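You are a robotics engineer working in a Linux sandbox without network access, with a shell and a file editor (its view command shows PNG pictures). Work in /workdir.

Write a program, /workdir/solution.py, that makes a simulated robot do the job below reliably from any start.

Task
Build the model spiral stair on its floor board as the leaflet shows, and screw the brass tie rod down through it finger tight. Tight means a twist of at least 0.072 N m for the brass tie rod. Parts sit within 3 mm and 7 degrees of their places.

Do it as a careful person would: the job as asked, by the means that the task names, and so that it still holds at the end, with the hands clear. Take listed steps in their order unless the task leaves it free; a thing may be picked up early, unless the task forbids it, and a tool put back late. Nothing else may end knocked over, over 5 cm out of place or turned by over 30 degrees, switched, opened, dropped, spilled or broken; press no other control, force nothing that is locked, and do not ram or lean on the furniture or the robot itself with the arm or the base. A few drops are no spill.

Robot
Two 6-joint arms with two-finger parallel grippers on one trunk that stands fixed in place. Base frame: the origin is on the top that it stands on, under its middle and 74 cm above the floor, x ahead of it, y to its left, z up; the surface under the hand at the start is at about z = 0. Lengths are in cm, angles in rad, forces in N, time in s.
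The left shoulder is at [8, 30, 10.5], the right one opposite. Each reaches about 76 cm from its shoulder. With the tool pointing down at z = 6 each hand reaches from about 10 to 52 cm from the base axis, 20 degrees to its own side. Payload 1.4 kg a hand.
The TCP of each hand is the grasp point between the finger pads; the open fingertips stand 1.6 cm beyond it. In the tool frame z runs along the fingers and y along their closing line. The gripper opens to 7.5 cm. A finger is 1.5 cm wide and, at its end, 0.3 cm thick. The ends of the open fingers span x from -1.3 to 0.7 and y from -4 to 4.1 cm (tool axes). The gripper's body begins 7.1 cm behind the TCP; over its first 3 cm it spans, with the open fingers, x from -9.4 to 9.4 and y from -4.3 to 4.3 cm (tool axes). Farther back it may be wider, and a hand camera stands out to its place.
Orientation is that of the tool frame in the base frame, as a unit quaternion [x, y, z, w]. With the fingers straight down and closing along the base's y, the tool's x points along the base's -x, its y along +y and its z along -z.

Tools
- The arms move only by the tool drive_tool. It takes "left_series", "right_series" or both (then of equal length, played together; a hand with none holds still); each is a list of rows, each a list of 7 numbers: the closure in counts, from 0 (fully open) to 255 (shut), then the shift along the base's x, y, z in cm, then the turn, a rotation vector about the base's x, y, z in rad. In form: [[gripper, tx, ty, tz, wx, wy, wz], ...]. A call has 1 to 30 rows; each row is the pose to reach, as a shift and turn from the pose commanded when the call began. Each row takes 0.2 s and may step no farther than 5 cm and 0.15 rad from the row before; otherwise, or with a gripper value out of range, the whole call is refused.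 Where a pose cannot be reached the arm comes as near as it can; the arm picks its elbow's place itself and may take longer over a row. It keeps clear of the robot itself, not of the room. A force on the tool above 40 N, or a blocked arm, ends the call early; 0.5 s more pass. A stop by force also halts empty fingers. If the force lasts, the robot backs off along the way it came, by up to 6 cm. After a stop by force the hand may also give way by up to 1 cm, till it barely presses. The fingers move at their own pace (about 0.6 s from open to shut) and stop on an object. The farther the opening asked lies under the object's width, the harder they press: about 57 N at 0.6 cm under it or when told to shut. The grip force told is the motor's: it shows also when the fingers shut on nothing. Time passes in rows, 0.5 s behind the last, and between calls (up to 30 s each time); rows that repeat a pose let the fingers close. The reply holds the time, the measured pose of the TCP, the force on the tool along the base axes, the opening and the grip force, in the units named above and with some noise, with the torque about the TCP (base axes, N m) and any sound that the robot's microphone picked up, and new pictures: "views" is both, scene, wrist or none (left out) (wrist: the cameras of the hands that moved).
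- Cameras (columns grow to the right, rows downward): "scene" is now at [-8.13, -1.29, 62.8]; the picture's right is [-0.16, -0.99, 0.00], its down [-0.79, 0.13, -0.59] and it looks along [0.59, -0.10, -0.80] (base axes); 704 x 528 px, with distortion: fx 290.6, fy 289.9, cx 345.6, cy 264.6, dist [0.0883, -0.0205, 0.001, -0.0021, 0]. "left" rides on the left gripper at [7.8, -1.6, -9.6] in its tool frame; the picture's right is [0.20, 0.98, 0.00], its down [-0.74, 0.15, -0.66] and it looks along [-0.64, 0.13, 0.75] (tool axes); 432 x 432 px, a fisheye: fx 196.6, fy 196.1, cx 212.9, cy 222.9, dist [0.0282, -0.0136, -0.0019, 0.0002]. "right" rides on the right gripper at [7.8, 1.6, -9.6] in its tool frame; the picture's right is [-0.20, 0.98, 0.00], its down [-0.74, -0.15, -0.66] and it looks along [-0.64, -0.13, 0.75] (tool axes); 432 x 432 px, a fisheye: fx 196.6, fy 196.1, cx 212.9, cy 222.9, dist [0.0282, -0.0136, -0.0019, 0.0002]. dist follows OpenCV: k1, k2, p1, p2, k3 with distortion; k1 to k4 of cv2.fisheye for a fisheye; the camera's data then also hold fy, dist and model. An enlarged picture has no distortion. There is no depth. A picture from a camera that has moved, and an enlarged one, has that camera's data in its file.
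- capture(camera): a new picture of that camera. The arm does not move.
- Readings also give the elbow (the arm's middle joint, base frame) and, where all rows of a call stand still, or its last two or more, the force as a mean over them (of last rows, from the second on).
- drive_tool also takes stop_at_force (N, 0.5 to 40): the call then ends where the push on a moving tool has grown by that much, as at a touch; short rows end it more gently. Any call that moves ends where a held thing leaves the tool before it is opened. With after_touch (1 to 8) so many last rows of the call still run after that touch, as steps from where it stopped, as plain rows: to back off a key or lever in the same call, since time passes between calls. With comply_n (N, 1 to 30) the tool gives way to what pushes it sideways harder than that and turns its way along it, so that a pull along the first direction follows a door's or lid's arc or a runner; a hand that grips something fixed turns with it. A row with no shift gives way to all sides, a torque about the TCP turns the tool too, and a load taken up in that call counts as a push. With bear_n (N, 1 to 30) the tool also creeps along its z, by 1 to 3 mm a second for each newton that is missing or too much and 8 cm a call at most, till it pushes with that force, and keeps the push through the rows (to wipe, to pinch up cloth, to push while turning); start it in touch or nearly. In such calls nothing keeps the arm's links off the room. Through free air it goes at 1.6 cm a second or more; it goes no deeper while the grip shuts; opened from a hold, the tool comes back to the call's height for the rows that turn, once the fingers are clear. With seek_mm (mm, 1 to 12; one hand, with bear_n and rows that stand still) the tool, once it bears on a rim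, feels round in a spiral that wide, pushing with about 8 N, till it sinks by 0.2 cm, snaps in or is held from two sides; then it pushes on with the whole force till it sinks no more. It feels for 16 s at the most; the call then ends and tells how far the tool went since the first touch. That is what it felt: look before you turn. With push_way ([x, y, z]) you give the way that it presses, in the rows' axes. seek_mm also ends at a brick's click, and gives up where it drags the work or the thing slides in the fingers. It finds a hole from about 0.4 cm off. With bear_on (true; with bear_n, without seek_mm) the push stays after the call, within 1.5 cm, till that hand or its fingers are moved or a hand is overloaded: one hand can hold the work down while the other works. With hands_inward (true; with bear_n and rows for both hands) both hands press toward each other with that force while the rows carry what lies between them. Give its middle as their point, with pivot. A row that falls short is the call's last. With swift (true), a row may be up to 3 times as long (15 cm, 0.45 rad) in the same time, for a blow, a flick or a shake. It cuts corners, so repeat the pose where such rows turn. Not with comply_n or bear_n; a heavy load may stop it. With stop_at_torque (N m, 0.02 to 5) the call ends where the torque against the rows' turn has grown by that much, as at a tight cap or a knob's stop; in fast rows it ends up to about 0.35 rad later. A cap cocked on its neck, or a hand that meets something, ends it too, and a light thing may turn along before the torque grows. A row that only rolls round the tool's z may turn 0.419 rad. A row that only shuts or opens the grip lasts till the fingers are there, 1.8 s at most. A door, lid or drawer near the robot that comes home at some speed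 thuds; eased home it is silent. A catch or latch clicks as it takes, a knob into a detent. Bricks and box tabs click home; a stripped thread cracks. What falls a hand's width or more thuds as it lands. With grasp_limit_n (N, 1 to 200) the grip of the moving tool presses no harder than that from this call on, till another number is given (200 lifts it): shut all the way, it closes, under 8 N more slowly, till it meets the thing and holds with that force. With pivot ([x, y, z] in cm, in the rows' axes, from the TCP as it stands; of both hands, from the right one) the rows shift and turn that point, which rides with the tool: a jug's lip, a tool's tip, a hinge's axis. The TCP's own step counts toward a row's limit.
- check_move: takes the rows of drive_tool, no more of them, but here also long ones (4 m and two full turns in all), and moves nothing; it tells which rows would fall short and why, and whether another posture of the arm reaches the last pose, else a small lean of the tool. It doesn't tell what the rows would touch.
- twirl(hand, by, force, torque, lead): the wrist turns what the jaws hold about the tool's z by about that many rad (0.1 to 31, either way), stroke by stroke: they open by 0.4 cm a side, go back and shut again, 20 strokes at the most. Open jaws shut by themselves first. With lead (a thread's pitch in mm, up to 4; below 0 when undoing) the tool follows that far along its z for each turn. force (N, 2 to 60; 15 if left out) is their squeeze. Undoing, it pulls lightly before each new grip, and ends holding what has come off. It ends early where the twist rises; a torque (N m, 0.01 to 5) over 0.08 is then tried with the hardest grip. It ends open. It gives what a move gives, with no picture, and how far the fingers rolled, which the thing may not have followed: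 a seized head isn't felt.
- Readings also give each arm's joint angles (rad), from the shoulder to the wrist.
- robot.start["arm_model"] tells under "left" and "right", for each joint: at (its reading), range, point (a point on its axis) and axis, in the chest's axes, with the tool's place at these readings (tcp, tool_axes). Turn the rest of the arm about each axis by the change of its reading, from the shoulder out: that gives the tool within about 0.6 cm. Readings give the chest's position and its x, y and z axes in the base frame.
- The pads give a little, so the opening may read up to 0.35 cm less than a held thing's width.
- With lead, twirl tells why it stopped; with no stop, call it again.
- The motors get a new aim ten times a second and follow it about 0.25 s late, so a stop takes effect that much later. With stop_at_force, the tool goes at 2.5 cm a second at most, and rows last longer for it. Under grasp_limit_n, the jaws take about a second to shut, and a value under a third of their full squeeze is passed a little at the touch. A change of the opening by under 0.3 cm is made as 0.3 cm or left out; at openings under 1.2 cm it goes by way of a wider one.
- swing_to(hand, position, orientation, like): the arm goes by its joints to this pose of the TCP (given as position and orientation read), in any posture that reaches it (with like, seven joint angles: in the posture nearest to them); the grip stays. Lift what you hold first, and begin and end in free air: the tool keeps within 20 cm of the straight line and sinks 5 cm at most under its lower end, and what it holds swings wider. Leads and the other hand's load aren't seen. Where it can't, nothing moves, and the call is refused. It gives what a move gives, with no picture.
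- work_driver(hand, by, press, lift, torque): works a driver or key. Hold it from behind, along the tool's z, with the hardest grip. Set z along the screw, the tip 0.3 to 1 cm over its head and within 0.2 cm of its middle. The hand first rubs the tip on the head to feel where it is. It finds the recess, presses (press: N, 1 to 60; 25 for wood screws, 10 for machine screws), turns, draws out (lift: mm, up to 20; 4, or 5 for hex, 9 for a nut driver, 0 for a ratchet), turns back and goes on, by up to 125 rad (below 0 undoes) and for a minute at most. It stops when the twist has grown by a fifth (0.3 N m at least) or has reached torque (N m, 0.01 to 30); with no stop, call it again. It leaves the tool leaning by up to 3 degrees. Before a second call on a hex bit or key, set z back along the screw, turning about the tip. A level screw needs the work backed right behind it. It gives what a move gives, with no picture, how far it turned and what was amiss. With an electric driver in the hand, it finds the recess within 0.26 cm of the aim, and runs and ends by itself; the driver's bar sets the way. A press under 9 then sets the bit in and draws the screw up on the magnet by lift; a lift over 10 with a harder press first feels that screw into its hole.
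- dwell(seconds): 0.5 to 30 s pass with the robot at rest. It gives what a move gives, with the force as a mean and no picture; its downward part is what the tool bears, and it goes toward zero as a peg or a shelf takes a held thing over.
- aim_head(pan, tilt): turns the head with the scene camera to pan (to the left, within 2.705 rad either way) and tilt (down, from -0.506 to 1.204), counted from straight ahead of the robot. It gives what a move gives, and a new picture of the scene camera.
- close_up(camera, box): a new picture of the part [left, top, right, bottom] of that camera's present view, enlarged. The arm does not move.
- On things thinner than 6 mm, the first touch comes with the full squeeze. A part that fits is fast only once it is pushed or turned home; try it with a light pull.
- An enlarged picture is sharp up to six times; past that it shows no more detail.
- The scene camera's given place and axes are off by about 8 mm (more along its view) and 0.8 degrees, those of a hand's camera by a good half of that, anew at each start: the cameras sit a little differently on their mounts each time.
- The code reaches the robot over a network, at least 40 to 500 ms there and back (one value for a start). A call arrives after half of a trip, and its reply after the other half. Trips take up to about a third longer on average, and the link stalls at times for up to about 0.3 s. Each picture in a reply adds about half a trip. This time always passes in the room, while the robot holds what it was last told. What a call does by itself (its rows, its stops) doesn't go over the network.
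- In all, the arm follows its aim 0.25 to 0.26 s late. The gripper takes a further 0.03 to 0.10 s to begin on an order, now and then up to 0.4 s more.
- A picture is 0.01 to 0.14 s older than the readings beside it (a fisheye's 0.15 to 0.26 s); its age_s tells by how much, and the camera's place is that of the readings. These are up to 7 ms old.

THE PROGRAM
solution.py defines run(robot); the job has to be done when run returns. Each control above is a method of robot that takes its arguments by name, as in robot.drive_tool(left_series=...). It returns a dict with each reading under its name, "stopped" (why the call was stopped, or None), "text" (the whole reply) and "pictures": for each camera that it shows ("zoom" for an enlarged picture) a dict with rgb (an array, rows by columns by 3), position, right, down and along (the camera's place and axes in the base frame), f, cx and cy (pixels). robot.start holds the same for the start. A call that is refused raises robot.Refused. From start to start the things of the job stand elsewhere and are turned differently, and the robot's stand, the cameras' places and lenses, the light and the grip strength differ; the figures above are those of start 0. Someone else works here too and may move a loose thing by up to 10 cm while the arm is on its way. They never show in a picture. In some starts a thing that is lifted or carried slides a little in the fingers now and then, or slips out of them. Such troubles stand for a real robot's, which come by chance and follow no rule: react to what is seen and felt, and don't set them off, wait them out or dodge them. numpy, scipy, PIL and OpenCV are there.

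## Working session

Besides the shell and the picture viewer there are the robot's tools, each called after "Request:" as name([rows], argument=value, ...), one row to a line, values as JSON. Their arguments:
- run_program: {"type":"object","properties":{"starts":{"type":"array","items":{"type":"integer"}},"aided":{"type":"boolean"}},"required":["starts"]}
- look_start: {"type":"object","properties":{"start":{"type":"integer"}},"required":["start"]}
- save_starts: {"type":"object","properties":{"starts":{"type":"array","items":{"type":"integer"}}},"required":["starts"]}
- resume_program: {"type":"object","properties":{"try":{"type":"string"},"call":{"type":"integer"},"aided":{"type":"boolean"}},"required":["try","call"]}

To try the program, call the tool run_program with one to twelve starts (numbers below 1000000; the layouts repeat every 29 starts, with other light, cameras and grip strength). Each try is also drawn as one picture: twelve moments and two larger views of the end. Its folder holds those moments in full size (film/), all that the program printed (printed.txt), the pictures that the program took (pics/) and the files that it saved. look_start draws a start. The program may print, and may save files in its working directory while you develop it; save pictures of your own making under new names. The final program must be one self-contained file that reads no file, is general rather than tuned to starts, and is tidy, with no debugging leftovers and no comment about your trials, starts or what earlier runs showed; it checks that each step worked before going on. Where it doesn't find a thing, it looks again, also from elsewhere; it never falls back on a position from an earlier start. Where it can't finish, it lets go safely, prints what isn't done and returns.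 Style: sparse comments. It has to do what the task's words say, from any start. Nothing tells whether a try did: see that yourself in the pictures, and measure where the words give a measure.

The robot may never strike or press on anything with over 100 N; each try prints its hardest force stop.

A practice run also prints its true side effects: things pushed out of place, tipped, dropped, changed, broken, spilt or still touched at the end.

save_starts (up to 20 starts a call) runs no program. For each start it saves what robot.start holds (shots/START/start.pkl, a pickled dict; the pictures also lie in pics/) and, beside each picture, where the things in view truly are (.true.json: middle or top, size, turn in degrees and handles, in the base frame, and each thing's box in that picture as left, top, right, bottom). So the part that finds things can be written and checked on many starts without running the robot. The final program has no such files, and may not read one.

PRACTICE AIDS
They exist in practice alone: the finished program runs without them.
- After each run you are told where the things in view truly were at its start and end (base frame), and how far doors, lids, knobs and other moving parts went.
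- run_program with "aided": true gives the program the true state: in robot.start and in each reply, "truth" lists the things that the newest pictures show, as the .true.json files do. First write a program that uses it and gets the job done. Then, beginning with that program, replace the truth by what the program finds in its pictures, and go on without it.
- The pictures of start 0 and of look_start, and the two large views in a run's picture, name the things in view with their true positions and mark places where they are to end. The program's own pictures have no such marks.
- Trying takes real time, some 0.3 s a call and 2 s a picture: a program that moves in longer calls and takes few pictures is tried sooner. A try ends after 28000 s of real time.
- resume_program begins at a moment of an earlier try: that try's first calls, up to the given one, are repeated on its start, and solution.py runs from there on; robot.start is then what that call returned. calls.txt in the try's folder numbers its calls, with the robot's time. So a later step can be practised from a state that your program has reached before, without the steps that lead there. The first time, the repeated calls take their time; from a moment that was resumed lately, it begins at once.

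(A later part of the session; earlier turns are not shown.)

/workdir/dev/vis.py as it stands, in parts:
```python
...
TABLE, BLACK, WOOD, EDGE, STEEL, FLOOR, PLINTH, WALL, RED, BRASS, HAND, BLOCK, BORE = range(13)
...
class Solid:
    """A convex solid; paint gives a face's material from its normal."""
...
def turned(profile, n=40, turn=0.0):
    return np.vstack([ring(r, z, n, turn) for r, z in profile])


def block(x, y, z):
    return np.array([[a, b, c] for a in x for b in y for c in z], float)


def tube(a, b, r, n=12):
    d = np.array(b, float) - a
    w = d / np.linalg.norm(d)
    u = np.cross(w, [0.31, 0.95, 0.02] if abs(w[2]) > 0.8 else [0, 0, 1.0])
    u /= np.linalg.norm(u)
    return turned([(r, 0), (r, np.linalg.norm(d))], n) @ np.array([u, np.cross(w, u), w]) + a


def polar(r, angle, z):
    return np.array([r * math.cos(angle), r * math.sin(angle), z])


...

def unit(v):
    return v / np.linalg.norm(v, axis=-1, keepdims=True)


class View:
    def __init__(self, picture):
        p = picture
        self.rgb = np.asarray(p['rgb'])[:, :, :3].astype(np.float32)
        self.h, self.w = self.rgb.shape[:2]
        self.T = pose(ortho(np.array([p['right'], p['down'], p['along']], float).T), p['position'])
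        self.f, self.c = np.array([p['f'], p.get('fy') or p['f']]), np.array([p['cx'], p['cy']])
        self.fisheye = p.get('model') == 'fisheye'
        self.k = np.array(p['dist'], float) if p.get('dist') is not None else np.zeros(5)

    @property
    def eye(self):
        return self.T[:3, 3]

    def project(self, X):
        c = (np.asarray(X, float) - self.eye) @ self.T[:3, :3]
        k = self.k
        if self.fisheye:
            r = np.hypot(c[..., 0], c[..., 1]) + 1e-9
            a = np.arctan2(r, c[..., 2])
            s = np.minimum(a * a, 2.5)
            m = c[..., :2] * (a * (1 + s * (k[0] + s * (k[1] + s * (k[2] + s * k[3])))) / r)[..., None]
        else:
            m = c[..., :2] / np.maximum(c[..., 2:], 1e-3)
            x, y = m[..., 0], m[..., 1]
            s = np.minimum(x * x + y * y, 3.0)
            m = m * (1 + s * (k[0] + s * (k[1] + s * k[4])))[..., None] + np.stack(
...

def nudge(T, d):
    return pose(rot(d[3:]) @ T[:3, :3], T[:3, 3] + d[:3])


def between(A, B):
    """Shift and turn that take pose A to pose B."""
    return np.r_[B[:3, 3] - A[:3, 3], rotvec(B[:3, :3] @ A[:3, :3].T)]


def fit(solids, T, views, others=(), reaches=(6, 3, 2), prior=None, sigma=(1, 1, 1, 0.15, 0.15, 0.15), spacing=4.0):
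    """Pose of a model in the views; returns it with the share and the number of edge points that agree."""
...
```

```bash
cd /workdir/runs; cat 005_start0/printed.txt | cut -c1-170 | head -70; cat 003_start0/printed.txt | cut -c1-200 | head -60
```

```text
dither 2
0 q [-0.2  3.2  1.4  0.6  1.3  1.5] c-q [ 0.2 -3.2 -1.4 -0.6 -1.3 -1.5] pos [32.47 -8.04 10.85] 10.2
3 q [2.2 8.7 3.6 2.4 3.1 2.3] c-q [ 0.8 -5.7 -0.6  0.6 -0.1  0.7] pos [32.37 -8.07 10.6 ] 16.9
6 q [ 4.4 11.8  3.2  7.6  6.9  6.4] c-q [ 1.6 -5.8  2.8 -1.6 -0.9 -0.4] pos [32.26 -8.12 10.5 ] 23.5
3 q [2.1 4.7 7.2 3.8 3.1 2.3] c-q [ 0.9 -1.7 -4.2 -0.8 -0.1  0.7] pos [32.28 -8.15 10.63] 30.1
0 q [ 0.6  3.1  6.5 -2.3  1.8 -0.6] c-q [-0.6 -3.1 -6.5  2.3 -1.8  0.6] pos [32.42 -8.08 10.72] 36.6
-3 q [-2.4 -1.7  3.8 -5.1 -0.2 -2.6] c-q [-0.6 -1.3 -6.8  2.1 -2.8 -0.4] pos [32.58 -8.05 10.96] 43.2
-6 q [-2.2  1.  -6.1 -2.8 -2.2 -4.6] c-q [-3.8 -7.   0.1 -3.2 -3.8 -1.4] pos [32.71 -7.9  11.16] 49.8
-6 q [-6.5 -3.  -0.3 -9.7 -5.1 -5.6] c-q [ 0.5 -3.  -5.7  3.7 -0.9 -0.4] pos [32.79 -7.97 11.14] 56.3
dither 1
0 q [ 0.5 -1.9 -0.1  1.   1.9 -0.6] c-q [-0.5  1.9  0.1 -1.  -1.9  0.6] pos [32.49 -8.03 11.06] 62.8
3 q [1.8 2.8 4.2 0.6 3.2 2.3] c-q [ 1.2  0.2 -1.2  2.4 -0.2  0.7] pos [32.4  -8.07 10.79] 68.8
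6 q [7.7 7.8 4.2 7.7 6.8 6.4] c-q [-1.7 -1.8  1.8 -1.7 -0.8 -0.4] pos [32.16 -8.05 10.6 ] 74.8
3 q [7.7 8.1 4.8 4.9 6.8 6.4] c-q [-4.7 -5.1 -1.8 -1.9 -3.8 -3.4] pos [32.2  -8.02 10.58] 80.7
0 q [4.4 6.1 4.5 0.7 3.  2.4] c-q [-4.4 -6.1 -4.5 -0.7 -3.  -2.4] pos [32.33 -8.   10.67] 86.7
-3 q [ 0.5  4.8  3.4 -3.1  1.9  1.4] c-q [-3.5 -7.8 -6.4  0.1 -4.9 -4.4] pos [32.5  -8.01 10.76] 92.8
-6 q [-2.6  2.2  2.4 -6.7 -2.  -2.6] c-q [-3.4 -8.2 -8.4  0.7 -4.  -3.4] pos [32.62 -7.99 10.89] 98.7
-6 q [-2.8  1.4 -2.9 -2.9 -2.  -4.7] c-q [-3.2 -7.4 -3.1 -3.1 -4.  -1.3] pos [32.67 -7.97 11.05] 104.7
pulse 1
0.5 dq [ 3.1  1.5 -1.   0.4 -0.   0. ] 106.0
0.7 dq [-0.8 -0.7  0.5 -0.5 -0.6  0.2] 107.4
0.85 dq [-0.1 -0.1  0.1  0.1  0.1 -0. ] 108.8
1 dq [ 0.8  0.3 -0.1  0.7  0.6 -0.1] 110.1
1 dq [-0.5 -0.3  0.   0.2 -0.7  0.2] 111.5
1.15 dq [ 1.7  0.8 -0.8  4.1  2.2  2. ] 112.8
1.3 dq [-0.4  1.1  0.1  2.7  0.2  1.9] 114.2
1.6 dq [ 0.2  8.1 -1.3  6.9  2.9  3. ] 115.5
-0.5 dq [ 1.1 -0.5  1.1 -0.5  0.5 -0.1] 117.6
-0.7 dq [0. 0. 0. 0. 0. 0.] 119.0
-0.85 dq [ 0.5  0.3  1.5 -1.7 -0.3  0.1] 120.3
-1 dq [ 1.3 -0.4  4.1 -3.6  0.3 -0.1] 121.7
-1 dq [ 0.6  0.1  1.1 -1.9 -0.3  0.1] 123.1
-1.15 dq [-0.1 -0.1  0.1  0.1  0.1 -0. ] 124.5
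-1.3 dq [-0.1  0.   4.4 -4.8 -1.  -0. ] 125.8
-1.6 dq [ 1.  -3.8  8.4 -7.7 -0.5 -0.9] 127.2
pulse 3
0.5 dq [-0.3  0.  -0.  -0.   0.1 -0. ] 129.5
0.7 dq [-0.7  1.4 -0.1  0.3  0.3  0.9] 131.3
0.85 dq [ 0.3  4.   0.   3.4 -0.1  2. ] 133.1
1 dq [-0.4 12.7 -1.7  7.5  3.2  4.9] 134.9
1 dq [ 2.7 14.6 -3.7  6.7  3.2  4.2] 136.6
1.15 dq [ 3.8 13.8 -3.6  9.8  4.1  6.7] 138.4
1.3 dq [ 4.5 19.9 -6.7 11.4  6.3  8.2] 140.2
1.6 dq [ 6.1 17.3 -0.3 10.2 12.4 10.9] 142.0
-0.5 dq [ 0.2  0.9 -0.5 -4.1 -0.1  0.1] 144.4
-0.7 dq [-0.6 -0.3  2.5 -3.3  0.3 -0.1] 146.2
-0.85 dq [-0.   0.   3.6 -4.5 -0.  -0. ] 147.9
-1 dq [ 0.2 -2.4 11.9 -9.8 -1.1 -4. ] 149.6
-1 dq [-0.   0.2  5.  -8.2 -2.  -3. ] 151.3
-1.15 dq [-0.2 -1.4  2.  -3.5 -1.9 -2. ] 153.0
-1.3 dq [-0.6 -4.5  7.2 -9.2 -5.7 -4.8] 154.8
-1.6 dq [ -2.4 -17.8  16.2 -16.3  -6.3 -11.2] 156.6
no (None, array([[-0.26, -0.96,  0.08, 48.  ],
       [-0.92,  0.27,  0.28, -1.  ],
       [-0.3 ,  0.  , -0.96, 12.  ],
       [ 0.  ,  0.  ,  0.  ,  1.  ]]))
no (array([0.55, 0.95, 0.49, 1.57, 1.6 , 0.27]), array([[-0.98, -0.2 ,  0.1 , 46.  ],
       [-0.2 ,  0.98,  0.02, -3.  ],
       [-0.1 ,  0.  , -1.  , 10.  ],
       [ 0.  ,  0.  ,  0.  ,  1.  ]]))
real 129.87412405014038
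  goto right 0 err [-0.19  0.24 -0.06] [-0.57 -0.92 -0.34] F [2.9, -1.2, 2.5] M [0.02, 0.08, 0.03] t 3.8
  goto right 0 err [ 0.12 -0.21  0.  ] [-0.23 -0.23  0.  ] F [4.0, -1.0, 1.6] M [0.02, 0.04, 0.06] t 5.1
  goto right 1 err [ 0.07 -0.16  0.04] [-0.23  0.11  0.  ] F [3.7, 0.0, 1.2] M [0.04, 0.06, -0.02] t 6.5
  goto right 2 err [0.04 0.01 0.04] [0.46 0.11 0.  ] F [2.1, -0.1, 0.4] M [0.06, 0.04, -0.02] t 7.8
  goto right 0 err [-0.7   0.01 -0.21] [0.14 1.28 1.24] F [3.1, 1.3, 1.8] M [-0.04, -0.05, -0.06] t 13.1
  goto right 0 err [ 0.64  0.02 -0.01] [-0.15 -1.45 -0.66] F [2.7, 1.9, 1.4] M [-0.07, 0.06, -0.05] t 14.5
  goto right 1 err [-0.03 -0.05  0.04] [-0.27  0.1  -0.5 ] F [3.2, 1.7, 1.5] M [-0.06, 0.05, -0.04] t 15.8
  goto right 2 err [-0.05 -0.04  0.04] [-0.26  0.26 -0.48] F [1.9, 0.9, 2.0] M [-0.02, 0.05, 0.02] t 17.2
  goto right 0 err [0.45 0.17 0.55] [-0.09 -0.56  0.19] F [-3.4, -2.4, -3.0] M [0.03, -0.02, 0.05] t 24.6
  goto right 0 err [-0.1   0.08 -0.74] [-0.06  0.08  0.59] F [0.0, -1.5, 0.8] M [0.02, 0.05, 0.06] t 26.0
  goto right 1 err [-0.34  0.01 -0.38] [-0.36  0.63  0.58] F [0.4, -0.5, 3.0] M [0.01, 0.07, -0.03] t 27.4
  goto right 2 err [ 0.01 -0.06  0.11] [0.12 0.01 0.02] F [0.1, -1.6, 2.1] M [0.04, 0.05, 0.01] t 28.8
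  goto right 0 err [0.19 0.29 0.9 ] [0.38 1.01 0.91] F [-2.6, -1.9, -2.1] M [0.02, -0.08, -0.07] t 35.0
  goto right 0 err [-0.02 -0.06 -0.26] [-0.47 -0.36 -2.01] F [-3.6, -3.8, -3.1] M [0.03, 0.0, 0.04] t 37.4
  goto right 0 err [-0.26 -0.23 -0.96] [-0.72  0.35 -0.53] F [1.6, -0.5, 3.1] M [-0.03, 0.07, 0.06] t 38.8
  goto right 1 err [0.06 0.11 0.21] [ 0.16 -0.13  0.61] F [0.5, -1.2, 2.2] M [-0.03, 0.05, 0.11] t 40.1
  goto right 2 err [0.05 0.13 0.22] [0.24 0.01 0.62] F [0.6, 0.6, 1.5] M [-0.03, 0.07, 0.04] t 41.4
  goto right 0 err [ 0.32 -0.06  0.49] [ 0.57  0.57 -1.83] F [-4.6, -3.6, -1.8] M [0.0, -0.08, 0.09] t 45.5
  goto right 1 err [-0.06 -0.19 -0.18] [0.   0.23 0.34] F [-5.3, -3.0, -1.1] M [0.0, -0.06, 0.04] t 46.9
  goto right 2 err [-0.11 -0.09 -0.16] [0.   0.11 0.57] F [-3.9, -1.3, 0.3] M [-0.03, -0.06, 0.01] t 48.3
  goto right 0 err [-0.32  0.33  0.64] [ 2.57 -1.48  1.96] F [4.9, 3.1, 0.3] M [-0.1, 0.03, -0.09] t 53.8
  goto right 1 err [-0.14  0.03 -0.14] [ 0.1   0.23 -0.23] F [3.6, 2.0, 0.7] M [-0.07, 0.0, -0.05] t 55.2
  goto right 2 err [0.06 0.04 0.15] [-0.01 -0.18 -0.22] F [3.8, 2.0, 0.9] M [-0.08, 0.04, -0.06] t 56.5
step [0.05 0.   0.  ] -> [-0.05  0.   -0.01] [0.07 0.06 0.1 ] [4.5, 2.1, 0.8] [0.658, 0.187, 0.0, 1.834, 0.885, 1.307, -0.815]
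step [0.05 0.   0.  ] -> [0.   0.01 0.01] [0. 0. 0.] [2.8, 1.5, 1.3] [0.658, 0.187, 0.0, 1.834, 0.885, 1.307, -0.815]
step [0.05 0.   0.  ] -> [0. 0. 0.] [0. 0. 0.] [2.6, 1.3, 0.9] [0.658, 0.187, 0.0, 1.836, 0.885, 1.307, -0.815]
step [0.05 0.   0.  ] -> [ 0.   -0.01  0.  ] [0.1  0.06 0.09] [2.2, 2.1, 0.7] [0.658, 0.187, 0.0, 1.836, 0.885, 1.307, -0.815]
step [0.05 0.   0.  ] -> [-0.01 -0.01  0.  ] [0. 0. 0.] [2.5, 2.1, 0.1] [0.658, 0.187, 0.0, 1.836, 0.885, 1.306, -0.815]
step [-0.05  0.    0.  ] -> [0. 0. 0.] [0. 0. 0.] [3.0, 2.5, -0.1] [0.658, 0.187, 0.0, 1.836, 0.885, 1.306, -0.817]
step [-0.05  0.    0.  ] -> [0.03 0.06 0.  ] [ 0.07 -0.24 -0.04] [4.6, 3.0, 1.0] [0.658, 0.185, 0.0, 1.836, 0.881, 1.306, -0.815]
step [-0.05  0.    0.  ] -> [-0.01  0.    0.  ] [0. 0. 0.] [3.0, 2.4, 1.8] [0.658, 0.185, 0.0, 1.838, 0.881, 1.306, -0.815]
step [-0.05  0.    0.  ] -> [-0.01  0.   -0.01] [0.01 0.16 0.03] [3.7, 2.6, 1.4] [0.658, 0.185, 0.0, 1.838, 0.881, 1.306, -0.815]
step [-0.05  0.    0.  ] -> [-0.01  0.01 -0.02] [-0.01 -0.16 -0.03] [4.8, 2.5, 0.4] [0.66, 0.185, 0.0, 1.838, 0.88, 1.306, -0.815]
step [-0.05  0.    0.  ] -> [-0.03 -0.02 -0.03] [0.01 0.16 0.03] [3.9, 3.2, 1.2] [0.66, 0.185, 0.0, 1.84, 0.88, 1.306, -0.815]
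step [-0.05  0.    0.  ] -> [-0.02  0.    0.  ] [0. 0. 0.] [4.0, 2.5, 0.6] [0.66, 0.185, 0.0, 1.84, 0.88, 1.306, -0.815]
step [-0.05  0.    0.  ] -> [-0.01  0.   -0.01] [0. 0. 0.] [4.9, 2.2, 0.3] [0.66, 0.183, 0.0, 1.841, 0.88, 1.306, -0.815]
step [0.   0.05 0.  ] -> [-0.02  0.01  0.  ] [0. 0. 0.] [5.0, 2.1, 0.6] [0.66, 0.183, 0.0, 1.841, 0.88, 1.306, -0.815]
step [0.   0.05 0.  ] -> [-0.02  0.    0.  ] [0. 0. 0.] [3.0, 1.4, 1.1] [0.66, 0.183, 0.0, 1.841, 0.88, 1.306, -0.815]
step [0.   0.05 0.  ] -> [-0.05  0.02  0.  ] [-0.   -0.03  0.16] [2.6, 1.8, 0.0] [0.661, 0.183, 0.0, 1.841, 0.88, 1.306, -0.815]
step [0.   0.05 0.  ] -> [-0.03  0.02  0.  ] [0. 0. 0.] [2.7, 1.6, 0.4] [0.661, 0.183, 0.0, 1.841, 0.88, 1.306, -0.815]
step [0.   0.05 0.  ] -> [-0.02  0.03  0.  ] [-0.01 -0.01  0.08] [3.2, 0.7, 0.6] [0.663, 0.183, 0.0, 1.841, 0.88, 1.306, -0.815]
step [ 0.   -0.05  0.  ] -> [ 0.01 -0.01  0.02] [0. 0. 0.] [3.3, 1.4, 0.3] [0.663, 0.183, 0.0, 1.843, 0.878, 1.306, -0.815]
step [ 0.   -0.05  0.  ] -> [0.   0.01 0.  ] [0. 0. 0.] [2.9, 1.0, 1.2] [0.663, 0.183, 0.0, 1.843, 0.878, 1.306, -0.815]
step [ 0.   -0.05  0.  ] -> [-0.01  0.    0.  ] [0. 0. 0.] [3.5, 1.5, 1.1] [0.663, 0.183, 0.0, 1.843, 0.878, 1.306, -0.815]
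step [ 0.   -0.05  0.  ] -> [-0.01 -0.01  0.  ] [ 0.01 -0.01  0.08] [2.7, 2.5, 0.8] [0.663, 0.182, 0.0, 1.843, 0.878, 1.306, -0.815]
step [ 0.   -0.05  0.  ] -> [ 0.02  0.02 -0.01] [ 0.08 -0.08 -0.01] [4.9, 2.5, 1.2] [0.663, 0.182, 0.0, 1.845, 0.876, 1.306, -0.815]
step [ 0.   -0.05  0.  ] -> [-0.01 -0.01 -0.01] [0. 0. 0.] [3.6, 2.1, 0.1] [0.663, 0.182, 0.0, 1.845, 0.876, 1.306, -0.815]
step [ 0.   -0.05  0.  ] -> [0. 0. 0.] [0.08 0.08 0.01] [3.6, 1.9, -0.1] [0.663, 0.182, 0.0, 1.845, 0.876, 1.306, -0.815]
step [ 0.   -0.05  0.  ] -> [ 0.   -0.02  0.  ] [-0.08 -0.08 -0.01] [3.3, 2.3, 0.8] [0.663, 0.182, 0.0, 1.845, 0.876, 1.306, -0.815]
step [0.   0.   0.05] -> [-0.01 -0.01  0.  ] [0.08 0.08 0.01] [4.3, 2.5, 1.1] [0.663, 0.182, 0.0, 1.847, 0.876, 1.306, -0.815]
step [0.   0.   0.05] -> [ 0.   -0.01  0.01] [0. 0. 0.] [2.5, 2.8, 0.2] [0.663, 0.18, 0.0, 1.847, 0.876, 1.306, -0.817]
step [0.   0.   0.05] -> [0. 0. 0.] [0. 0. 0.] [3.3, 2.5, 0.5] [0.663, 0.18, 0.0, 1.847, 0.876, 1.306, -0.817]
step [0.   0.   0.05] -> [-0.01 -0.01  0.  ] [0. 0. 0.] [3.2, 2.2, -0.2] [0.663, 0.18, 0.0, 1.847, 0.876, 1.306, -0.817]
step [0.   0.   0.05] -> [0.   0.   0.03] [-0.08 -0.08 -0.01] [4.0, 3.3, -0.7] [0.663, 0.178, 0.0, 1.847, 0.876, 1.306, -0.817]
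step [ 0.    0.   -0.05] -> [-0.01  0.01  0.06] [ 0.15 -0.16 -0.03] [2.9, 2.3, -0.1] [0.663, 0.176, 0.0, 1.848, 0.876, 1.306, -0.817]
step [ 0.    0.   -0.05] -> [ 0.   -0.01 -0.01] [0. 0. 0.] [3.1, 2.3, 0.9] [0.661, 0.176, 0.0, 1.848, 0.876, 1.306, -0.817]
step [ 0.    0.   -0.05] -> [-0.05  0.03  0.  ] [0. 0. 0.] [4.5, 3.8, 1.2] [0.663, 0.176, 0.0, 1.848, 0.876, 1.304, -0.817]
step [ 0.    0.   -0.05] -> [ 0.   -0.01  0.  ] [0. 0. 0.] [3.5, 2.3, 0.1] [0.663, 0.176, 0.0, 1.848, 0.876, 1.304, -0.817]
step [ 0.    0.   -0.05] -> [ 0.   -0.01 -0.01] [0. 0. 0.] [3.4, 2.1, 1.3] [0.663, 0.175, 0.0, 1.848, 0.876, 1.304, -0.817]
step [ 0.    0.   -0.05] -> [-0.03 -0.01 -0.06] [-0.15  0.16  0.03] [3.8, 2.5, 2.1] [0.663, 0.175, 0.0, 1.852, 0.874, 1.304, -0.817]
```

```bash
cd /workdir; python3 - <<'E'
import cv2,numpy as np
ims=[]
for s in range(12):
    im=cv2.imread(f'shots/{s}/pics/000_scene.png')[90:450,60:620]
    cv2.putText(im,str(s),(5,25),0,0.9,(0,0,255),2); ims.append(im)
cv2.imwrite('/tmp/m.png',np.vstack([np.hstack(ims[i:i+3]) for i in range(0,12,3)]))
E
```

```text
(no output)
```

View /tmp/m.png

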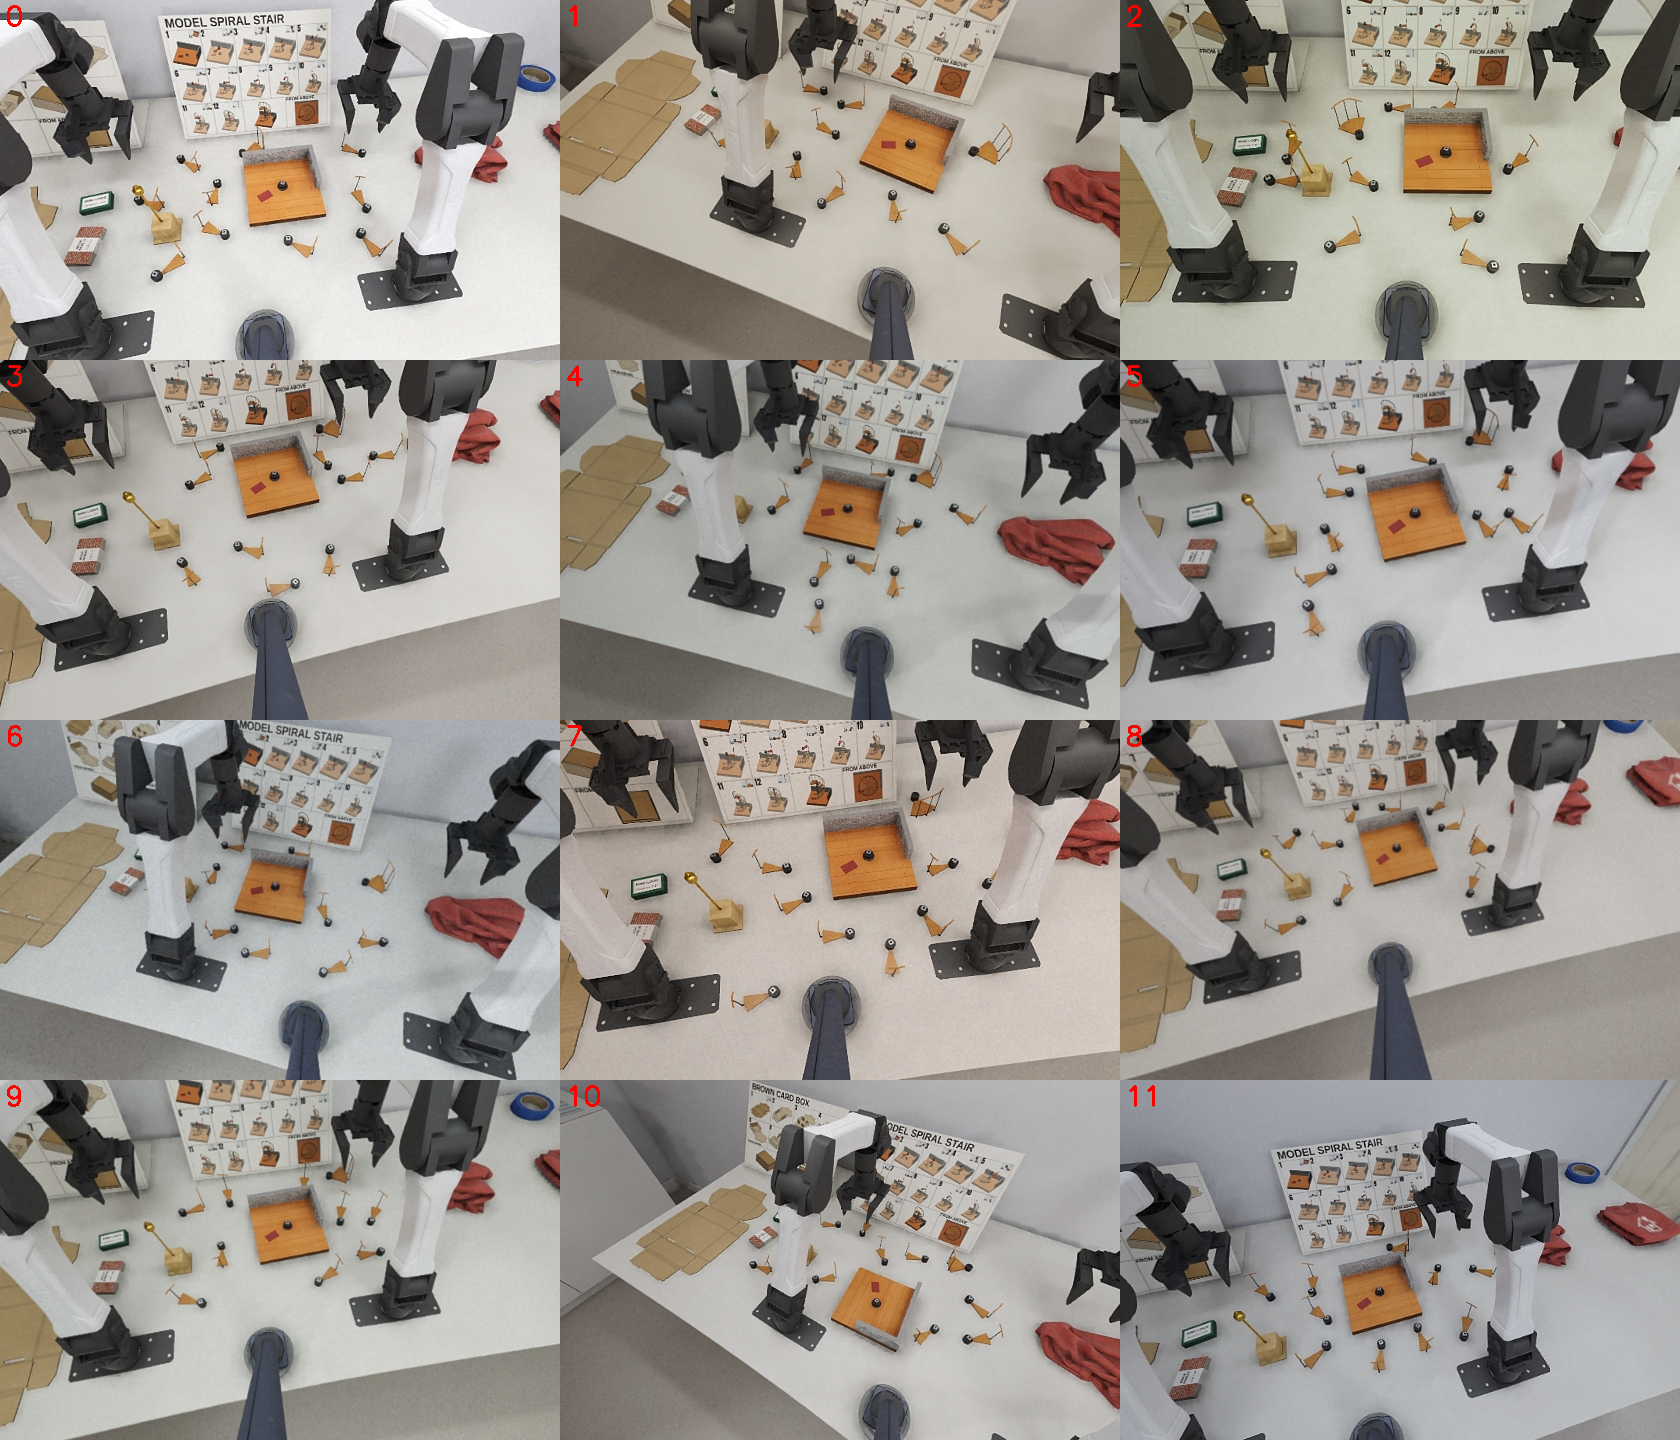

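```bash
mkdir -p /workdir/src && cd /workdir/src && cat > a_geom.py <<'E'
"""Builds the model spiral stair on its floor board and screws the tie rod down finger tight."""
import itertools
import math

import cv2
import numpy as np
from scipy.spatial import ConvexHull
from scipy.spatial.transform import Rotation

UP = np.array([0, 0, 1.0])


class Stuck(Exception):
    """The job cannot go on."""


# ---------------------------------------------------------------- poses

def unit(v):
    return v / np.linalg.norm(v, axis=-1, keepdims=True)


def wrap(a):
    return (a + np.pi) % (2 * np.pi) - np.pi


def rot(v):
    return cv2.Rodrigues(np.array(v, float))[0]


def rotvec(R):
    return Rotation.from_matrix(R).as_rotvec()


def about(axis, angle):
    """Turns about a coordinate axis, for one angle or an array of them."""
    c, s = np.cos(angle), np.sin(angle)
    i, j = (axis + 1) % 3, (axis + 2) % 3
    R = np.zeros(np.shape(angle) + (3, 3))
    R[..., axis, axis], R[..., i, i], R[..., j, j], R[..., i, j], R[..., j, i] = 1, c, c, -s, s
    return R


def rz(angle):
    return about(2, angle)


def onto(a, b):
    """The least turn that takes direction a to direction b."""
    axis = np.cross(unit(a), unit(b))
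    size = np.linalg.norm(axis)
    return rot(axis / max(size, 1e-12) * math.atan2(size, unit(a) @ unit(b)))


def ortho(R):
    u, _, vt = np.linalg.svd(R)
    return u @ vt


def pose(R=None, p=None):
    T = np.eye(4)
    if R is not None:
        T[:3, :3] = R
    if p is not None:
        T[:3, 3] = p
    return T


def inv(T):
    return pose(T[:3, :3].T, -T[:3, :3].T @ T[:3, 3])


def apply(T, points):
    return np.asarray(points, float) @ T[:3, :3].T + T[:3, 3]


def nudge(T, d):
    return pose(rot(d[3:]) @ T[:3, :3], T[:3, 3] + d[:3])


def raised(T, height):
    return pose(T[:3, :3], T[:3, 3] + height * UP)


def between(A, B):
    """Shift and turn that take pose A to pose B."""
    return np.r_[B[:3, 3] - A[:3, 3], rotvec(B[:3, :3] @ A[:3, :3].T)]


def heading(T):
    return math.atan2(T[1, 0] - T[0, 1], T[0, 0] + T[1, 1])


def slant(T):
    return math.acos(min(1.0, T[2, 2]))


def tool_axes(yaw, tilt):
    """Fingers down and closing level, their tips swung out by tilt towards yaw."""
    return rz(yaw) @ about(1, -np.asarray(tilt)) @ np.diag([-1, 1, -1.0])
E
python3 - <<'E'
src=open('/workdir/dev/vis.py').read()
src=src.replace('''def unit(v):
    return v / np.linalg.norm(v, axis=-1, keepdims=True)


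''','').replace('''def nudge(T, d):
    return pose(rot(d[3:]) @ T[:3, :3], T[:3, 3] + d[:3])


def between(A, B):
    """Shift and turn that take pose A to pose B."""
    return np.r_[B[:3, 3] - A[:3, 3], rotvec(B[:3, :3] @ A[:3, :3].T)]


''','')
open('/workdir/src/b_vis.py','w').write(src)
E
cat > c_models.py <<'E'
# ---------------------------------------------------------------- the parts and the gripper

STEP_TURN, RISE, SPIGOT = math.radians(30), 1.5, 0.6
FIRST_TURN, FLOOR_Z, PEDESTAL_Z = math.radians(150), 2.0, 3.2
TREADS = 9
ROD_SHAFT, ROD_LENGTH = 15.7, 18.0


def capped(top, side):
    return lambda n: top if n[2] > 0.3 else side


def bore(z):
    return Solid(turned([(0.228, z - 0.01), (0.228, z + 0.003)], 20), BORE)


def spigot(z, turn):
    profile = [(0.505, z), (0.505, z + SPIGOT - 0.125), (0.405, z + SPIGOT)]
    return [Solid(turned(profile, 4, turn + np.pi / 4), capped(STEEL, BLACK)), bore(z + SPIGOT)]


def hub(z0, z1):
    return Solid(turned([(1.0, z0), (1.0, z1 - 0.055), (0.945, z1)]), BLACK)


def plate(a0, a1):
    arc = np.linspace(a0, a1, 2 + int((a1 - a0) / 0.1))
    return [Solid([polar(r, a, z) for z in heights for r, angles in ((5.6, arc), (0.62, (a0, a1))) for a in angles], paint)
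            for heights, paint in (((0.12, 0.345), capped(WOOD, EDGE)), ((0, 0.12), BLACK))]


def railing(posts, angles, heights):
    line = [polar(6.0, a, z) for a, z in zip(angles, heights)]
    solids = [Solid(tube(a, b, 0.133), WOOD) for a, b in zip(line, line[1:])]
    for a in posts:
        solids.append(Solid(tube(polar(6.0, a, 0.3), polar(6.0, a, np.interp(a, angles, heights)), 0.092), BLACK))
        solids.append(Solid(block([5.5, 6.12], [-0.13, 0.13], [0, 0.3]) @ rz(a).T, BLACK, outline=False))
    return solids


def tread_model():
    angles = np.linspace(-0.236, 0.236, 5)
    return ([hub(0, RISE)] + spigot(RISE, STEP_TURN) + plate(-STEP_TURN / 2, STEP_TURN / 2)
            + railing([0], angles, 5.83 + RISE * angles / STEP_TURN))


def landing_model():
    angles = np.r_[np.linspace(-0.236, 0.264, 5), np.linspace(0.39, 1.021, 6)]
    return ([hub(0, RISE), bore(RISE)] + plate(-STEP_TURN / 2, 2 * STEP_TURN)
            + railing([0, 0.436, 0.873], angles, np.minimum(5.83 + RISE * angles / STEP_TURN, 6.59)))


def board_model():
    mat = block([3.41, 6.82], [-1.1, 1.1], [FLOOR_Z, FLOOR_Z + 0.02]) @ rz(math.radians(115)).T
    return [Solid(block([-9, 9], [-9, 9], [0, FLOOR_Z]), capped(FLOOR, PLINTH)),
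            Solid(block([8, 9], [-9, 9], [FLOOR_Z, 6.3]), WALL),
            Solid(block([-2.05, 8], [-9, -8], [FLOOR_Z, 6.3]), WALL),
            Solid(turned([(1.3, FLOOR_Z), (1.3, FLOOR_Z + 0.22), (0.95, FLOOR_Z + 0.25)]), BLACK),
            hub(FLOOR_Z, PEDESTAL_Z), Solid(mat, RED)] + spigot(PEDESTAL_Z, FIRST_TURN)


def gripper_model(gap):
    tip = [[0.4, -0.038, 1.6], [0.4, 0.259, 1.6], [-0.894, -0.072, 1.312], [-0.894, 0.078, 1.312]]
    middle = [[0.409, 0.093, -0.951], [0.409, 0.746, -0.951], [-2.955, 0.075, -0.951], [-2.955, 0.375, -0.951]]
    root = [[0.45, 0.29, -4.8], [0.444, 2.405, -4.8], [-6.46, 0.326, -4.8], [-6.46, 2.2, -4.8]]
    carrier = block([-8.5, 0.7], [0.1, 2.5], [-7, -4.6])
    solids = [Solid((np.array(points) + [0, gap / 2, 0]) * [1, side, 1], HAND, outline)
              for side in (-1, 1) for points, outline in ((tip + middle, True), (middle + root, True), (carrier, False))]
    return solids + [Solid(block([-9.4, 0.9], [-4.5, 4.5], [-10, -6.3]), HAND, outline=False)]


TREAD, LANDING, BOARD = tread_model(), landing_model(), board_model()


def seat(level):
    """Where the part of this level belongs, in the board's frame."""
    return pose(rz(FIRST_TURN + level * STEP_TURN), [0, 0, PEDESTAL_Z + level * RISE])
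E
cat > d_arm.py <<'E'
# ---------------------------------------------------------------- the arms

class Chain:
    """Closed-form kinematics of one arm, for single poses or arrays of them."""
    USED = [0, 1, 3, 4, 5, 6]

    def __init__(self, model, chest):
        self.start = np.array(model['at'])[self.USED]
        self.lo, self.hi = np.array(model['range'])[self.USED].T
        points = np.array(model['point'])[self.USED] + chest
        axes = unit(np.array(model['axis'])[self.USED])
        tool = pose(ortho(np.array(model['tool_axes']).T), np.array(model['tcp']) + chest)
        for j in range(6):
            R = rot(-axes[j] * self.start[j])
            back = pose(R, points[j] - R @ points[j])
            points[j:], axes[j:], tool = apply(back, points[j:]), axes[j:] @ R.T, back @ tool
        self.sign = round(axes[0, 2])
        self.base = points[0] * [1, 1, 0]
        self.shoulder = (points[1] - self.base) * [1, 0, 1]
        self.upper, self.fore = np.diff(points[1:4], axis=0) * [1, 0, 1]
        self.neck = (points[4] - points[3]) * UP
        self.zero = np.round(tool[:3, :3])
        self.offset = self.zero.T @ (tool[:3, 3] - points[3] - self.neck) * [1, 0, 1]

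    def links(self, q):
        """Tool poses, and the places of shoulder, elbow, wrist pitch joint and wrist centre."""
        q = np.asarray(q, float)
        R = rz(self.sign * q[..., 0])
        joints = [self.base + R @ self.shoulder]
        for j, link in enumerate((self.upper, self.fore, self.neck)):
            R = R @ about(1, q[..., j + 1])
            joints.append(joints[-1] + R @ link)
        R = R @ about(0, self.sign * q[..., 4]) @ about(1, q[..., 5]) @ self.zero
        T = np.zeros(q.shape[:-1] + (4, 4))
        T[..., :3, :3], T[..., :3, 3], T[..., 3, 3] = R, joints[-1] + R @ self.offset, 1
        return T, np.stack(joints, -2)

    def fk(self, q):
        return self.links(q)[0]

    def jacobian(self, q):
        T = self.fk(q + np.vstack([np.zeros(6), np.eye(6) * 1e-5]))
        spin = T[1:, :3, :3] @ T[0, :3, :3].T
        return np.c_[T[1:, :3, 3] - T[0, :3, 3], spin[:, 2, 1], spin[:, 0, 2], spin[:, 1, 0]].T * 1e5

    def ik(self, T):
        """Elbow-up joint angles; NaN beyond the arm's length."""
        wrist = T[..., :3, 3] - T[..., :3, :3] @ self.offset - self.base
        swing = np.arctan2(wrist[..., 1], wrist[..., 0])
        M = rz(-swing) @ T[..., :3, :3] @ self.zero.T * self.sign
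        pitch = np.arctan2(M[..., 0, 1], M[..., 2, 1]) % (2 * np.pi)
        x = np.hypot(wrist[..., 0], wrist[..., 1]) - self.shoulder[0] - self.neck[2] * np.sin(pitch)
        z = wrist[..., 2] - self.shoulder[2] - self.neck[2] * np.cos(pitch)
        a, b = np.linalg.norm(self.upper), np.linalg.norm(self.fore)
        with np.errstate(invalid='ignore'):
            bend = np.arccos((x * x + z * z - a * a - b * b) / (2 * a * b))
        lift = np.arctan2(x, z) - np.arctan2(b * np.sin(bend), a + b * np.cos(bend))
        elbow = bend - math.atan2(self.fore[0], self.fore[2])
        return np.stack([self.sign * swing, lift, elbow, pitch - lift - elbow,
                         np.arccos(np.clip(M[..., 1, 1] * self.sign, -1, 1)),
                         np.arctan2(M[..., 1, 0], -M[..., 1, 2])], -1)

    def spare(self, q):
        """How far the joints are from their limits and from a stretched elbow."""
        room = np.minimum(q - self.lo, self.hi - q).min(-1)
        return np.nan_to_num(np.minimum(room, q[..., 2] - 0.45), nan=-1.0)


class Link:
    """The robot, with its latest readings."""

    def __init__(self, robot):
        self.robot, self.now = robot, robot.start

    def call(self, name, **arguments):
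        reply = getattr(self.robot, name)(**arguments)
        self.now = {**self.now, **reply}
        DBG.call(name, arguments, reply)  #D
        return reply

    def picture(self, camera, box=None):
        if box is None:
            return View(self.call('capture', camera=camera)['pictures'][camera])
        return View(self.call('close_up', camera=camera, box=[int(round(b)) for b in box])['pictures']['zoom'])


class Halted(Exception):
    """A move ended early."""


class Arm:
    FRICTION = np.array([11, 17, 17, 14, 11, 11]) / 1000
    SCATTER = np.array([1.5, 2.5, 2.5, 1.7, 1.2, 1.2]) / 1000
    SUBSETS = np.array(list(itertools.product([0, 1], repeat=6)), float)

    def __init__(self, link, side):
        self.link, self.side = link, side
        self.chain = Chain(link.now['arm_model'][side], np.array(link.now['chest position']))
        self.aim = self.chain.start.copy()
        self.closure = 0
        self.slack = np.array([self.FRICTION, self.FRICTION])
        self.mount = np.eye(4)
        self.lean = np.eye(3)

    def read(self, name):
        return np.array(self.link.now[f'{self.side}_{name}'], float)

    @property
    def gap(self):
        return float(self.read('finger_gap'))

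    @property
    def joints(self):
        """The coarse joint readings, sharpened by the finer reading of the tool's pose."""
        q = self.read('joint angles')[Chain.USED]
        told = pose(Rotation.from_quat(self.read('orientation')).as_matrix(), self.read('position'))
        weight = np.array([100, 100, 100, 1200, 1200, 1200.0])
        J = self.chain.jacobian(q) * weight[:, None]
        return q + np.linalg.solve(J.T @ J + 1500 ** 2 * np.eye(6), J.T @ (between(self.chain.fk(q), told) * weight))

    @property
    def tool(self):
        """The tool's pose, with the lean that the camera has shown."""
        return self.chain.fk(self.joints) @ pose(self.lean)

    def solve(self, T):
        return self.chain.ik(T @ pose(self.lean.T))

    def send(self, qs, **options):
        for i in range(0, len(qs), 30):
            origin = self.chain.fk(self.aim)
            part = np.clip(qs[i:i + 30], self.chain.lo + 0.004, self.chain.hi - 0.004)
            rows = [[int(self.closure)] + between(origin, T).tolist() for T in self.chain.fk(part)]
            reply = self.link.call('drive_tool', **{self.side + '_series': rows}, **options)
            self.aim = part[-1]
            if reply.get('stopped'):
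                self.aim = self.joints
                raise Halted(reply['stopped'])

    def follow(self, qs, hold=2):
        """Leads each joint along the path by its friction, then lets the command rest on the path's end."""
        qs = np.array(qs)
        before = self.joints
        way, lead = np.zeros(6), []
        for step, whole in zip(np.diff(np.vstack([before, qs]), axis=0), qs - before):
            way = np.where(np.abs(step) > 1e-3 / len(qs), np.sign(step), way)
            lead.append(way * np.where(way > 0, self.slack[0], self.slack[1]))
        rows = qs + lead
        self.send(np.vstack([rows] + [rows[-1]] * hold + [qs[-1]]))
        return way

    def path(self, qs, speed=3.5):
        """Rows through these joint angles, eased in and out."""
        corners = np.vstack([self.joints, qs])
        dense = np.vstack([np.linspace(a, b, 12)[:-1] for a, b in zip(corners, corners[1:])] + [corners[-1]])
        T = self.chain.fk(dense)
        turn = np.linalg.norm(np.diff(T[:, :3, :3], axis=0), axis=(1, 2)) / math.sqrt(2)
        shift = np.linalg.norm(np.diff(T[:, :3, 3], axis=0), axis=1)
        length = np.r_[0, np.cumsum(np.maximum(shift / speed, turn / min(0.1, 0.04 * speed)) + 1e-9)]
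        count = int(math.ceil(length[-1] + min(2.0, length[-1])))
        pace = np.minimum(np.minimum(np.arange(1, count + 1), np.arange(count, 0, -1)), 3.0)
        at = np.cumsum(pace) / pace.sum() * length[-1]
        return np.stack([np.interp(at, length, column) for column in dense.T], 1)

    def line(self, goal, speed=2.0):
        start = self.tool
        d = between(start, goal)
        qs = self.solve(np.array([nudge(start, d * s) for s in np.linspace(0, 1, 7)[1:]]))
        if self.chain.spare(qs).min() < -0.005:
            raise Halted('out of reach')
        self.follow(self.path(qs, speed))

    def settle(self, goal, near=(0.04, 0.04, 0.06), angle=0.012, rounds=8):
        """Creeps up on a pose with short pulses of as few joints as will do."""
        weight = 1 / np.r_[near, [angle] * 3]
        for _ in range(rounds):
            q = self.joints
            miss = between(self.tool, goal) * weight
            DBG.say('    settle', miss / weight * [10, 10, 10, 57, 57, 57], level=2)  #D
            if np.abs(miss).max() < 1:
                return True
            J = self.chain.jacobian(q) * weight[:, None]
            Js = J * self.SUBSETS[:, None]
            steps = np.linalg.solve(Js.transpose(0, 2, 1) @ Js + 400 * np.eye(6), (miss @ Js)[..., None])[..., 0]
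            cost = np.square(miss - steps @ J.T).sum(1) + self.SUBSETS @ np.square(J * self.SCATTER).sum(0)
            step = steps[1 + cost[1:].argmin()]
            step[np.abs(step) < 1e-3] = 0
            self.pulse(q, step)
        return np.abs(between(self.tool, goal) * weight).max() < 1

    def pulse(self, q, step):
        way = self.follow([q + step])
        moved = (self.joints - q) * way
        DBG.say('      pulse', step * 1000, 'got', (self.joints - q) * 1000, 'slack', np.where(way > 0, self.slack[0], self.slack[1]) * np.abs(way) * 1000, level=2)  #D
        short = np.abs(step) - moved
        short = np.where(moved < 7e-4, np.maximum(short, 0.003), 0.6 * short)
        self.slack += np.array([way > 0, way < 0]) * np.clip(short, -0.006, 0.006)
        self.slack = np.clip(self.slack, 0.002, 0.045)

    def grip(self, gap, **options):
        self.closure = int(np.clip(round(255 * (1 - gap / 7.5)), 0, 255))
        self.send([self.joints] * 2, **options)

    def look(self, points=None, margin=1.15):
        """A picture of the hand camera in the tool's frame, enlarged to take in these points of that frame."""
        box = None
        if points is not None:
            uv = self.camera.project(points)
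            half = np.clip(np.ptp(uv, axis=0).max() * margin / 2, 36, 130)
            middle = np.clip((uv.min(0) + uv.max(0)) / 2, half, self.camera.w - half)
            box = np.r_[middle - half, middle + half]
        view = self.link.picture(self.side, box)
        told = pose(Rotation.from_quat(self.read('orientation')).as_matrix(), self.read('position'))
        if points is None:
            self.camera = view.moved(self.mount @ inv(told))
        return view.moved(self.mount @ inv(told))
E
python3 - <<'E'
import re
p='/workdir/src/b_vis.py'; s=open(p).read()
s=s.replace('''    @property
    def eye(self):
        return self.T[:3, 3]
''','''    @property
    def eye(self):
        return self.T[:3, 3]

    def moved(self, T):
        view = copy.copy(self)
        view.T = T @ self.T
        return view
''')
open(p,'w').write(s)
p='/workdir/src/a_geom.py'; s=open(p).read()
s=s.replace('import itertools','import copy\nimport itertools'); open(p,'w').write(s)
E
cat > ../dev/t.py <<'E'
import pickle,numpy as np
np.set_printoptions(precision=3,suppress=True,linewidth=200)
for f in ['a_geom','b_vis','c_models','d_arm']: exec(open('/workdir/src/'+f+'.py').read())
L,S=pickle.load(open('/workdir/runs/006_start0/data.pkl','rb'))
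st=pickle.load(open('/workdir/shots/0/start.pkl','rb'))
class R: start=st
lk=Link(R)
for side in ('left','right'):
    a=Arm(lk,side); c=a.chain
    print(c.sign,c.base,c.shoulder,c.upper,c.fore,c.neck,c.offset,c.zero.ravel())
    for h,rows,kw,r in L:
        if h!=side: continue
        lk.now=r
        q=a.joints
        T=c.fk(q)
        print(T[:3,3]-a.read('position'),(q-a.read('joint angles')[c.USED])*1000,np.abs(c.ik(T)-q).max().round(6), r[side+'_position'],r[side+'_orientation'])
    lk.now=st
print(S[0]['position'],S[0]['right'], list(S[0]['state']))
E
python3 ../dev/t.py
```

```text
-1 [ 5.99 29.99  0.  ] [ 2.   -0.   10.49] [ 0.001  0.    26.404] [-6.003 -0.    24.502] [-0.    0.    7.41] [ 4.402 -0.    16.622] [ 1.  0. -0. -0. -0. -1. -0.  1. -0.]
[ 0.004 -0.002  0.   ] [-0.422 -0.792 -0.328 -0.263  0.39   0.105] 4.4e-05 [42.13, 22.5, 15.43] [0.277, 0.948, -0.045, 0.152]
[0.004 0.003 0.001] [ 1.102  0.212  0.29   0.235 -0.031 -0.2  ] 4.4e-05 [44.1, 4.09, 12.49] [0.388, 0.903, -0.073, 0.169]
[ 0.001 -0.     0.001] [ 0.101  0.858  0.874  0.81  -0.012  0.203] 4.4e-05 [44.95, 3.93, 11.65] [0.706, 0.692, -0.099, 0.112]
[-0.004  0.002 -0.008] [ 0.115 -1.013 -0.697  0.132  0.512 -0.389] 4.4e-05 [46.82, 1.29, 9.75] [0.156, 0.969, -0.03, 0.187]
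[ 0.005 -0.003 -0.001] [-0.537 -0.478  0.188  0.392  0.405  0.164] 4.4e-05 [42.63, 21.77, 15.83] [0.281, 0.943, -0.046, 0.172]
[-0.008 -0.    -0.007] [-0.429  0.187 -0.572 -0.224 -0.198  0.218] 4.4e-05 [42.39, 18.08, 23.64] [0.361, 0.889, -0.108, 0.26]
1 [  5.99 -30.01   0.  ] [ 2.    0.   10.49] [ 0.003 -0.    26.406] [-5.999  0.    24.492] [-0.  -0.   7.4] [ 4.4   -0.    16.624] [ 1.  0.  0. -0.  0.  1.  0. -1.  0.]
[-0.006 -0.002 -0.002] [-0.286  0.46  -0.372 -0.224  0.7    0.145] 0.000115 [32.12, -22.41, 14.15] [-0.279, 0.946, 0.045, 0.16]
[-0.004 -0.006 -0.002] [ 1.003  0.025 -0.441 -0.427 -0.689 -0.137] 0.000115 [47.33, -4.46, 13.38] [-0.46, 0.864, 0.09, 0.184]
[-0.01   0.004  0.004] [-0.453  0.613 -0.335 -0.811  0.494 -0.558] 0.000115 [32.76, -21.47, 14.18] [-0.3, 0.937, 0.054, 0.174]
[-0.01  -0.003  0.005] [ 0.111  0.499 -0.275 -0.78  -0.632  0.864] 0.000115 [24.11, -41.47, 11.77] [0.284, 0.959, 0.003, 0.003]
[-0.01  -0.007 -0.006] [ 0.706 -0.1   -0.645  0.11  -0.479  0.645] 0.000115 [24.2, -41.76, 5.62] [0.289, 0.957, 0.002, 0.005]
[-0.008 -0.003  0.008] [ 0.364  0.45  -0.165 -0.817 -0.712  0.461] 0.000115 [24.26, -41.81, 5.57] [0.289, 0.957, 0.002, 0.007]
[-0.004 -0.004  0.002] [ 0.235  0.206  0.022 -0.164 -0.192  0.383] 0.000115 [24.22, -41.8, 5.52] [0.289, 0.957, 0.002, 0.005]
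[-0.003 -0.005  0.   ] [ 0.297 -0.024 -0.044 -0.066 -1.187  0.385] 0.000115 [24.22, -41.83, 5.5] [0.29, 0.957, 0.003, 0.006]
[-0.003 -0.006 -0.003] [-0.159 -0.036  0.116  0.404 -1.233  0.969] 0.000115 [24.21, -41.83, 5.45] [0.291, 0.957, 0.003, 0.006]
[-0.01  -0.011 -0.007] [ 0.983 -0.223 -0.549  0.26  -0.621  0.722] 0.000115 [24.17, -41.83, 5.43] [0.291, 0.957, 0.002, 0.005]
[-0.005 -0.001  0.005] [-0.488  0.519  0.12  -0.445 -0.046  0.955] 0.000115 [24.13, -41.74, 13.24] [0.292, 0.956, 0.006, -0.009]
[-0.007 -0.007  0.006] [-0.048  0.574 -0.391 -1.135 -0.573  0.648] 0.000115 [31.26, -22.58, 15.64] [-0.281, 0.956, 0.027, 0.085]
[-0.004 -0.011 -0.001] [ 0.348  0.934 -0.231 -0.406 -0.662  0.508] 0.000115 [29.95, -5.13, 17.74] [-0.008, 0.985, 0.006, 0.17]
[ 0.    -0.006 -0.008] [ 0.335 -0.479 -0.805 -0.041 -0.427  0.472] 0.000115 [30.0, -7.79, 17.56] [-0.665, 0.728, 0.114, 0.124]
[35.68 10.76 18.79] [ 0.579  0.812 -0.075] ['stopped', 'text', 't', 'left_position', 'left_orientation', 'left_contact_force', 'left_wrist_torque', 'left_finger_gap', 'left_gripper_force', 'left_joint angles', 'left_elbow', 'right_position', 'right_orientation', 'right_contact_force', 'right_wrist_torque', 'right_finger_gap', 'right_gripper_force', 'right_joint angles', 'right_elbow', "left joints allow a turn about the tool's z of", 'chest position', 'chest axes', 'head pan, tilt']
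```

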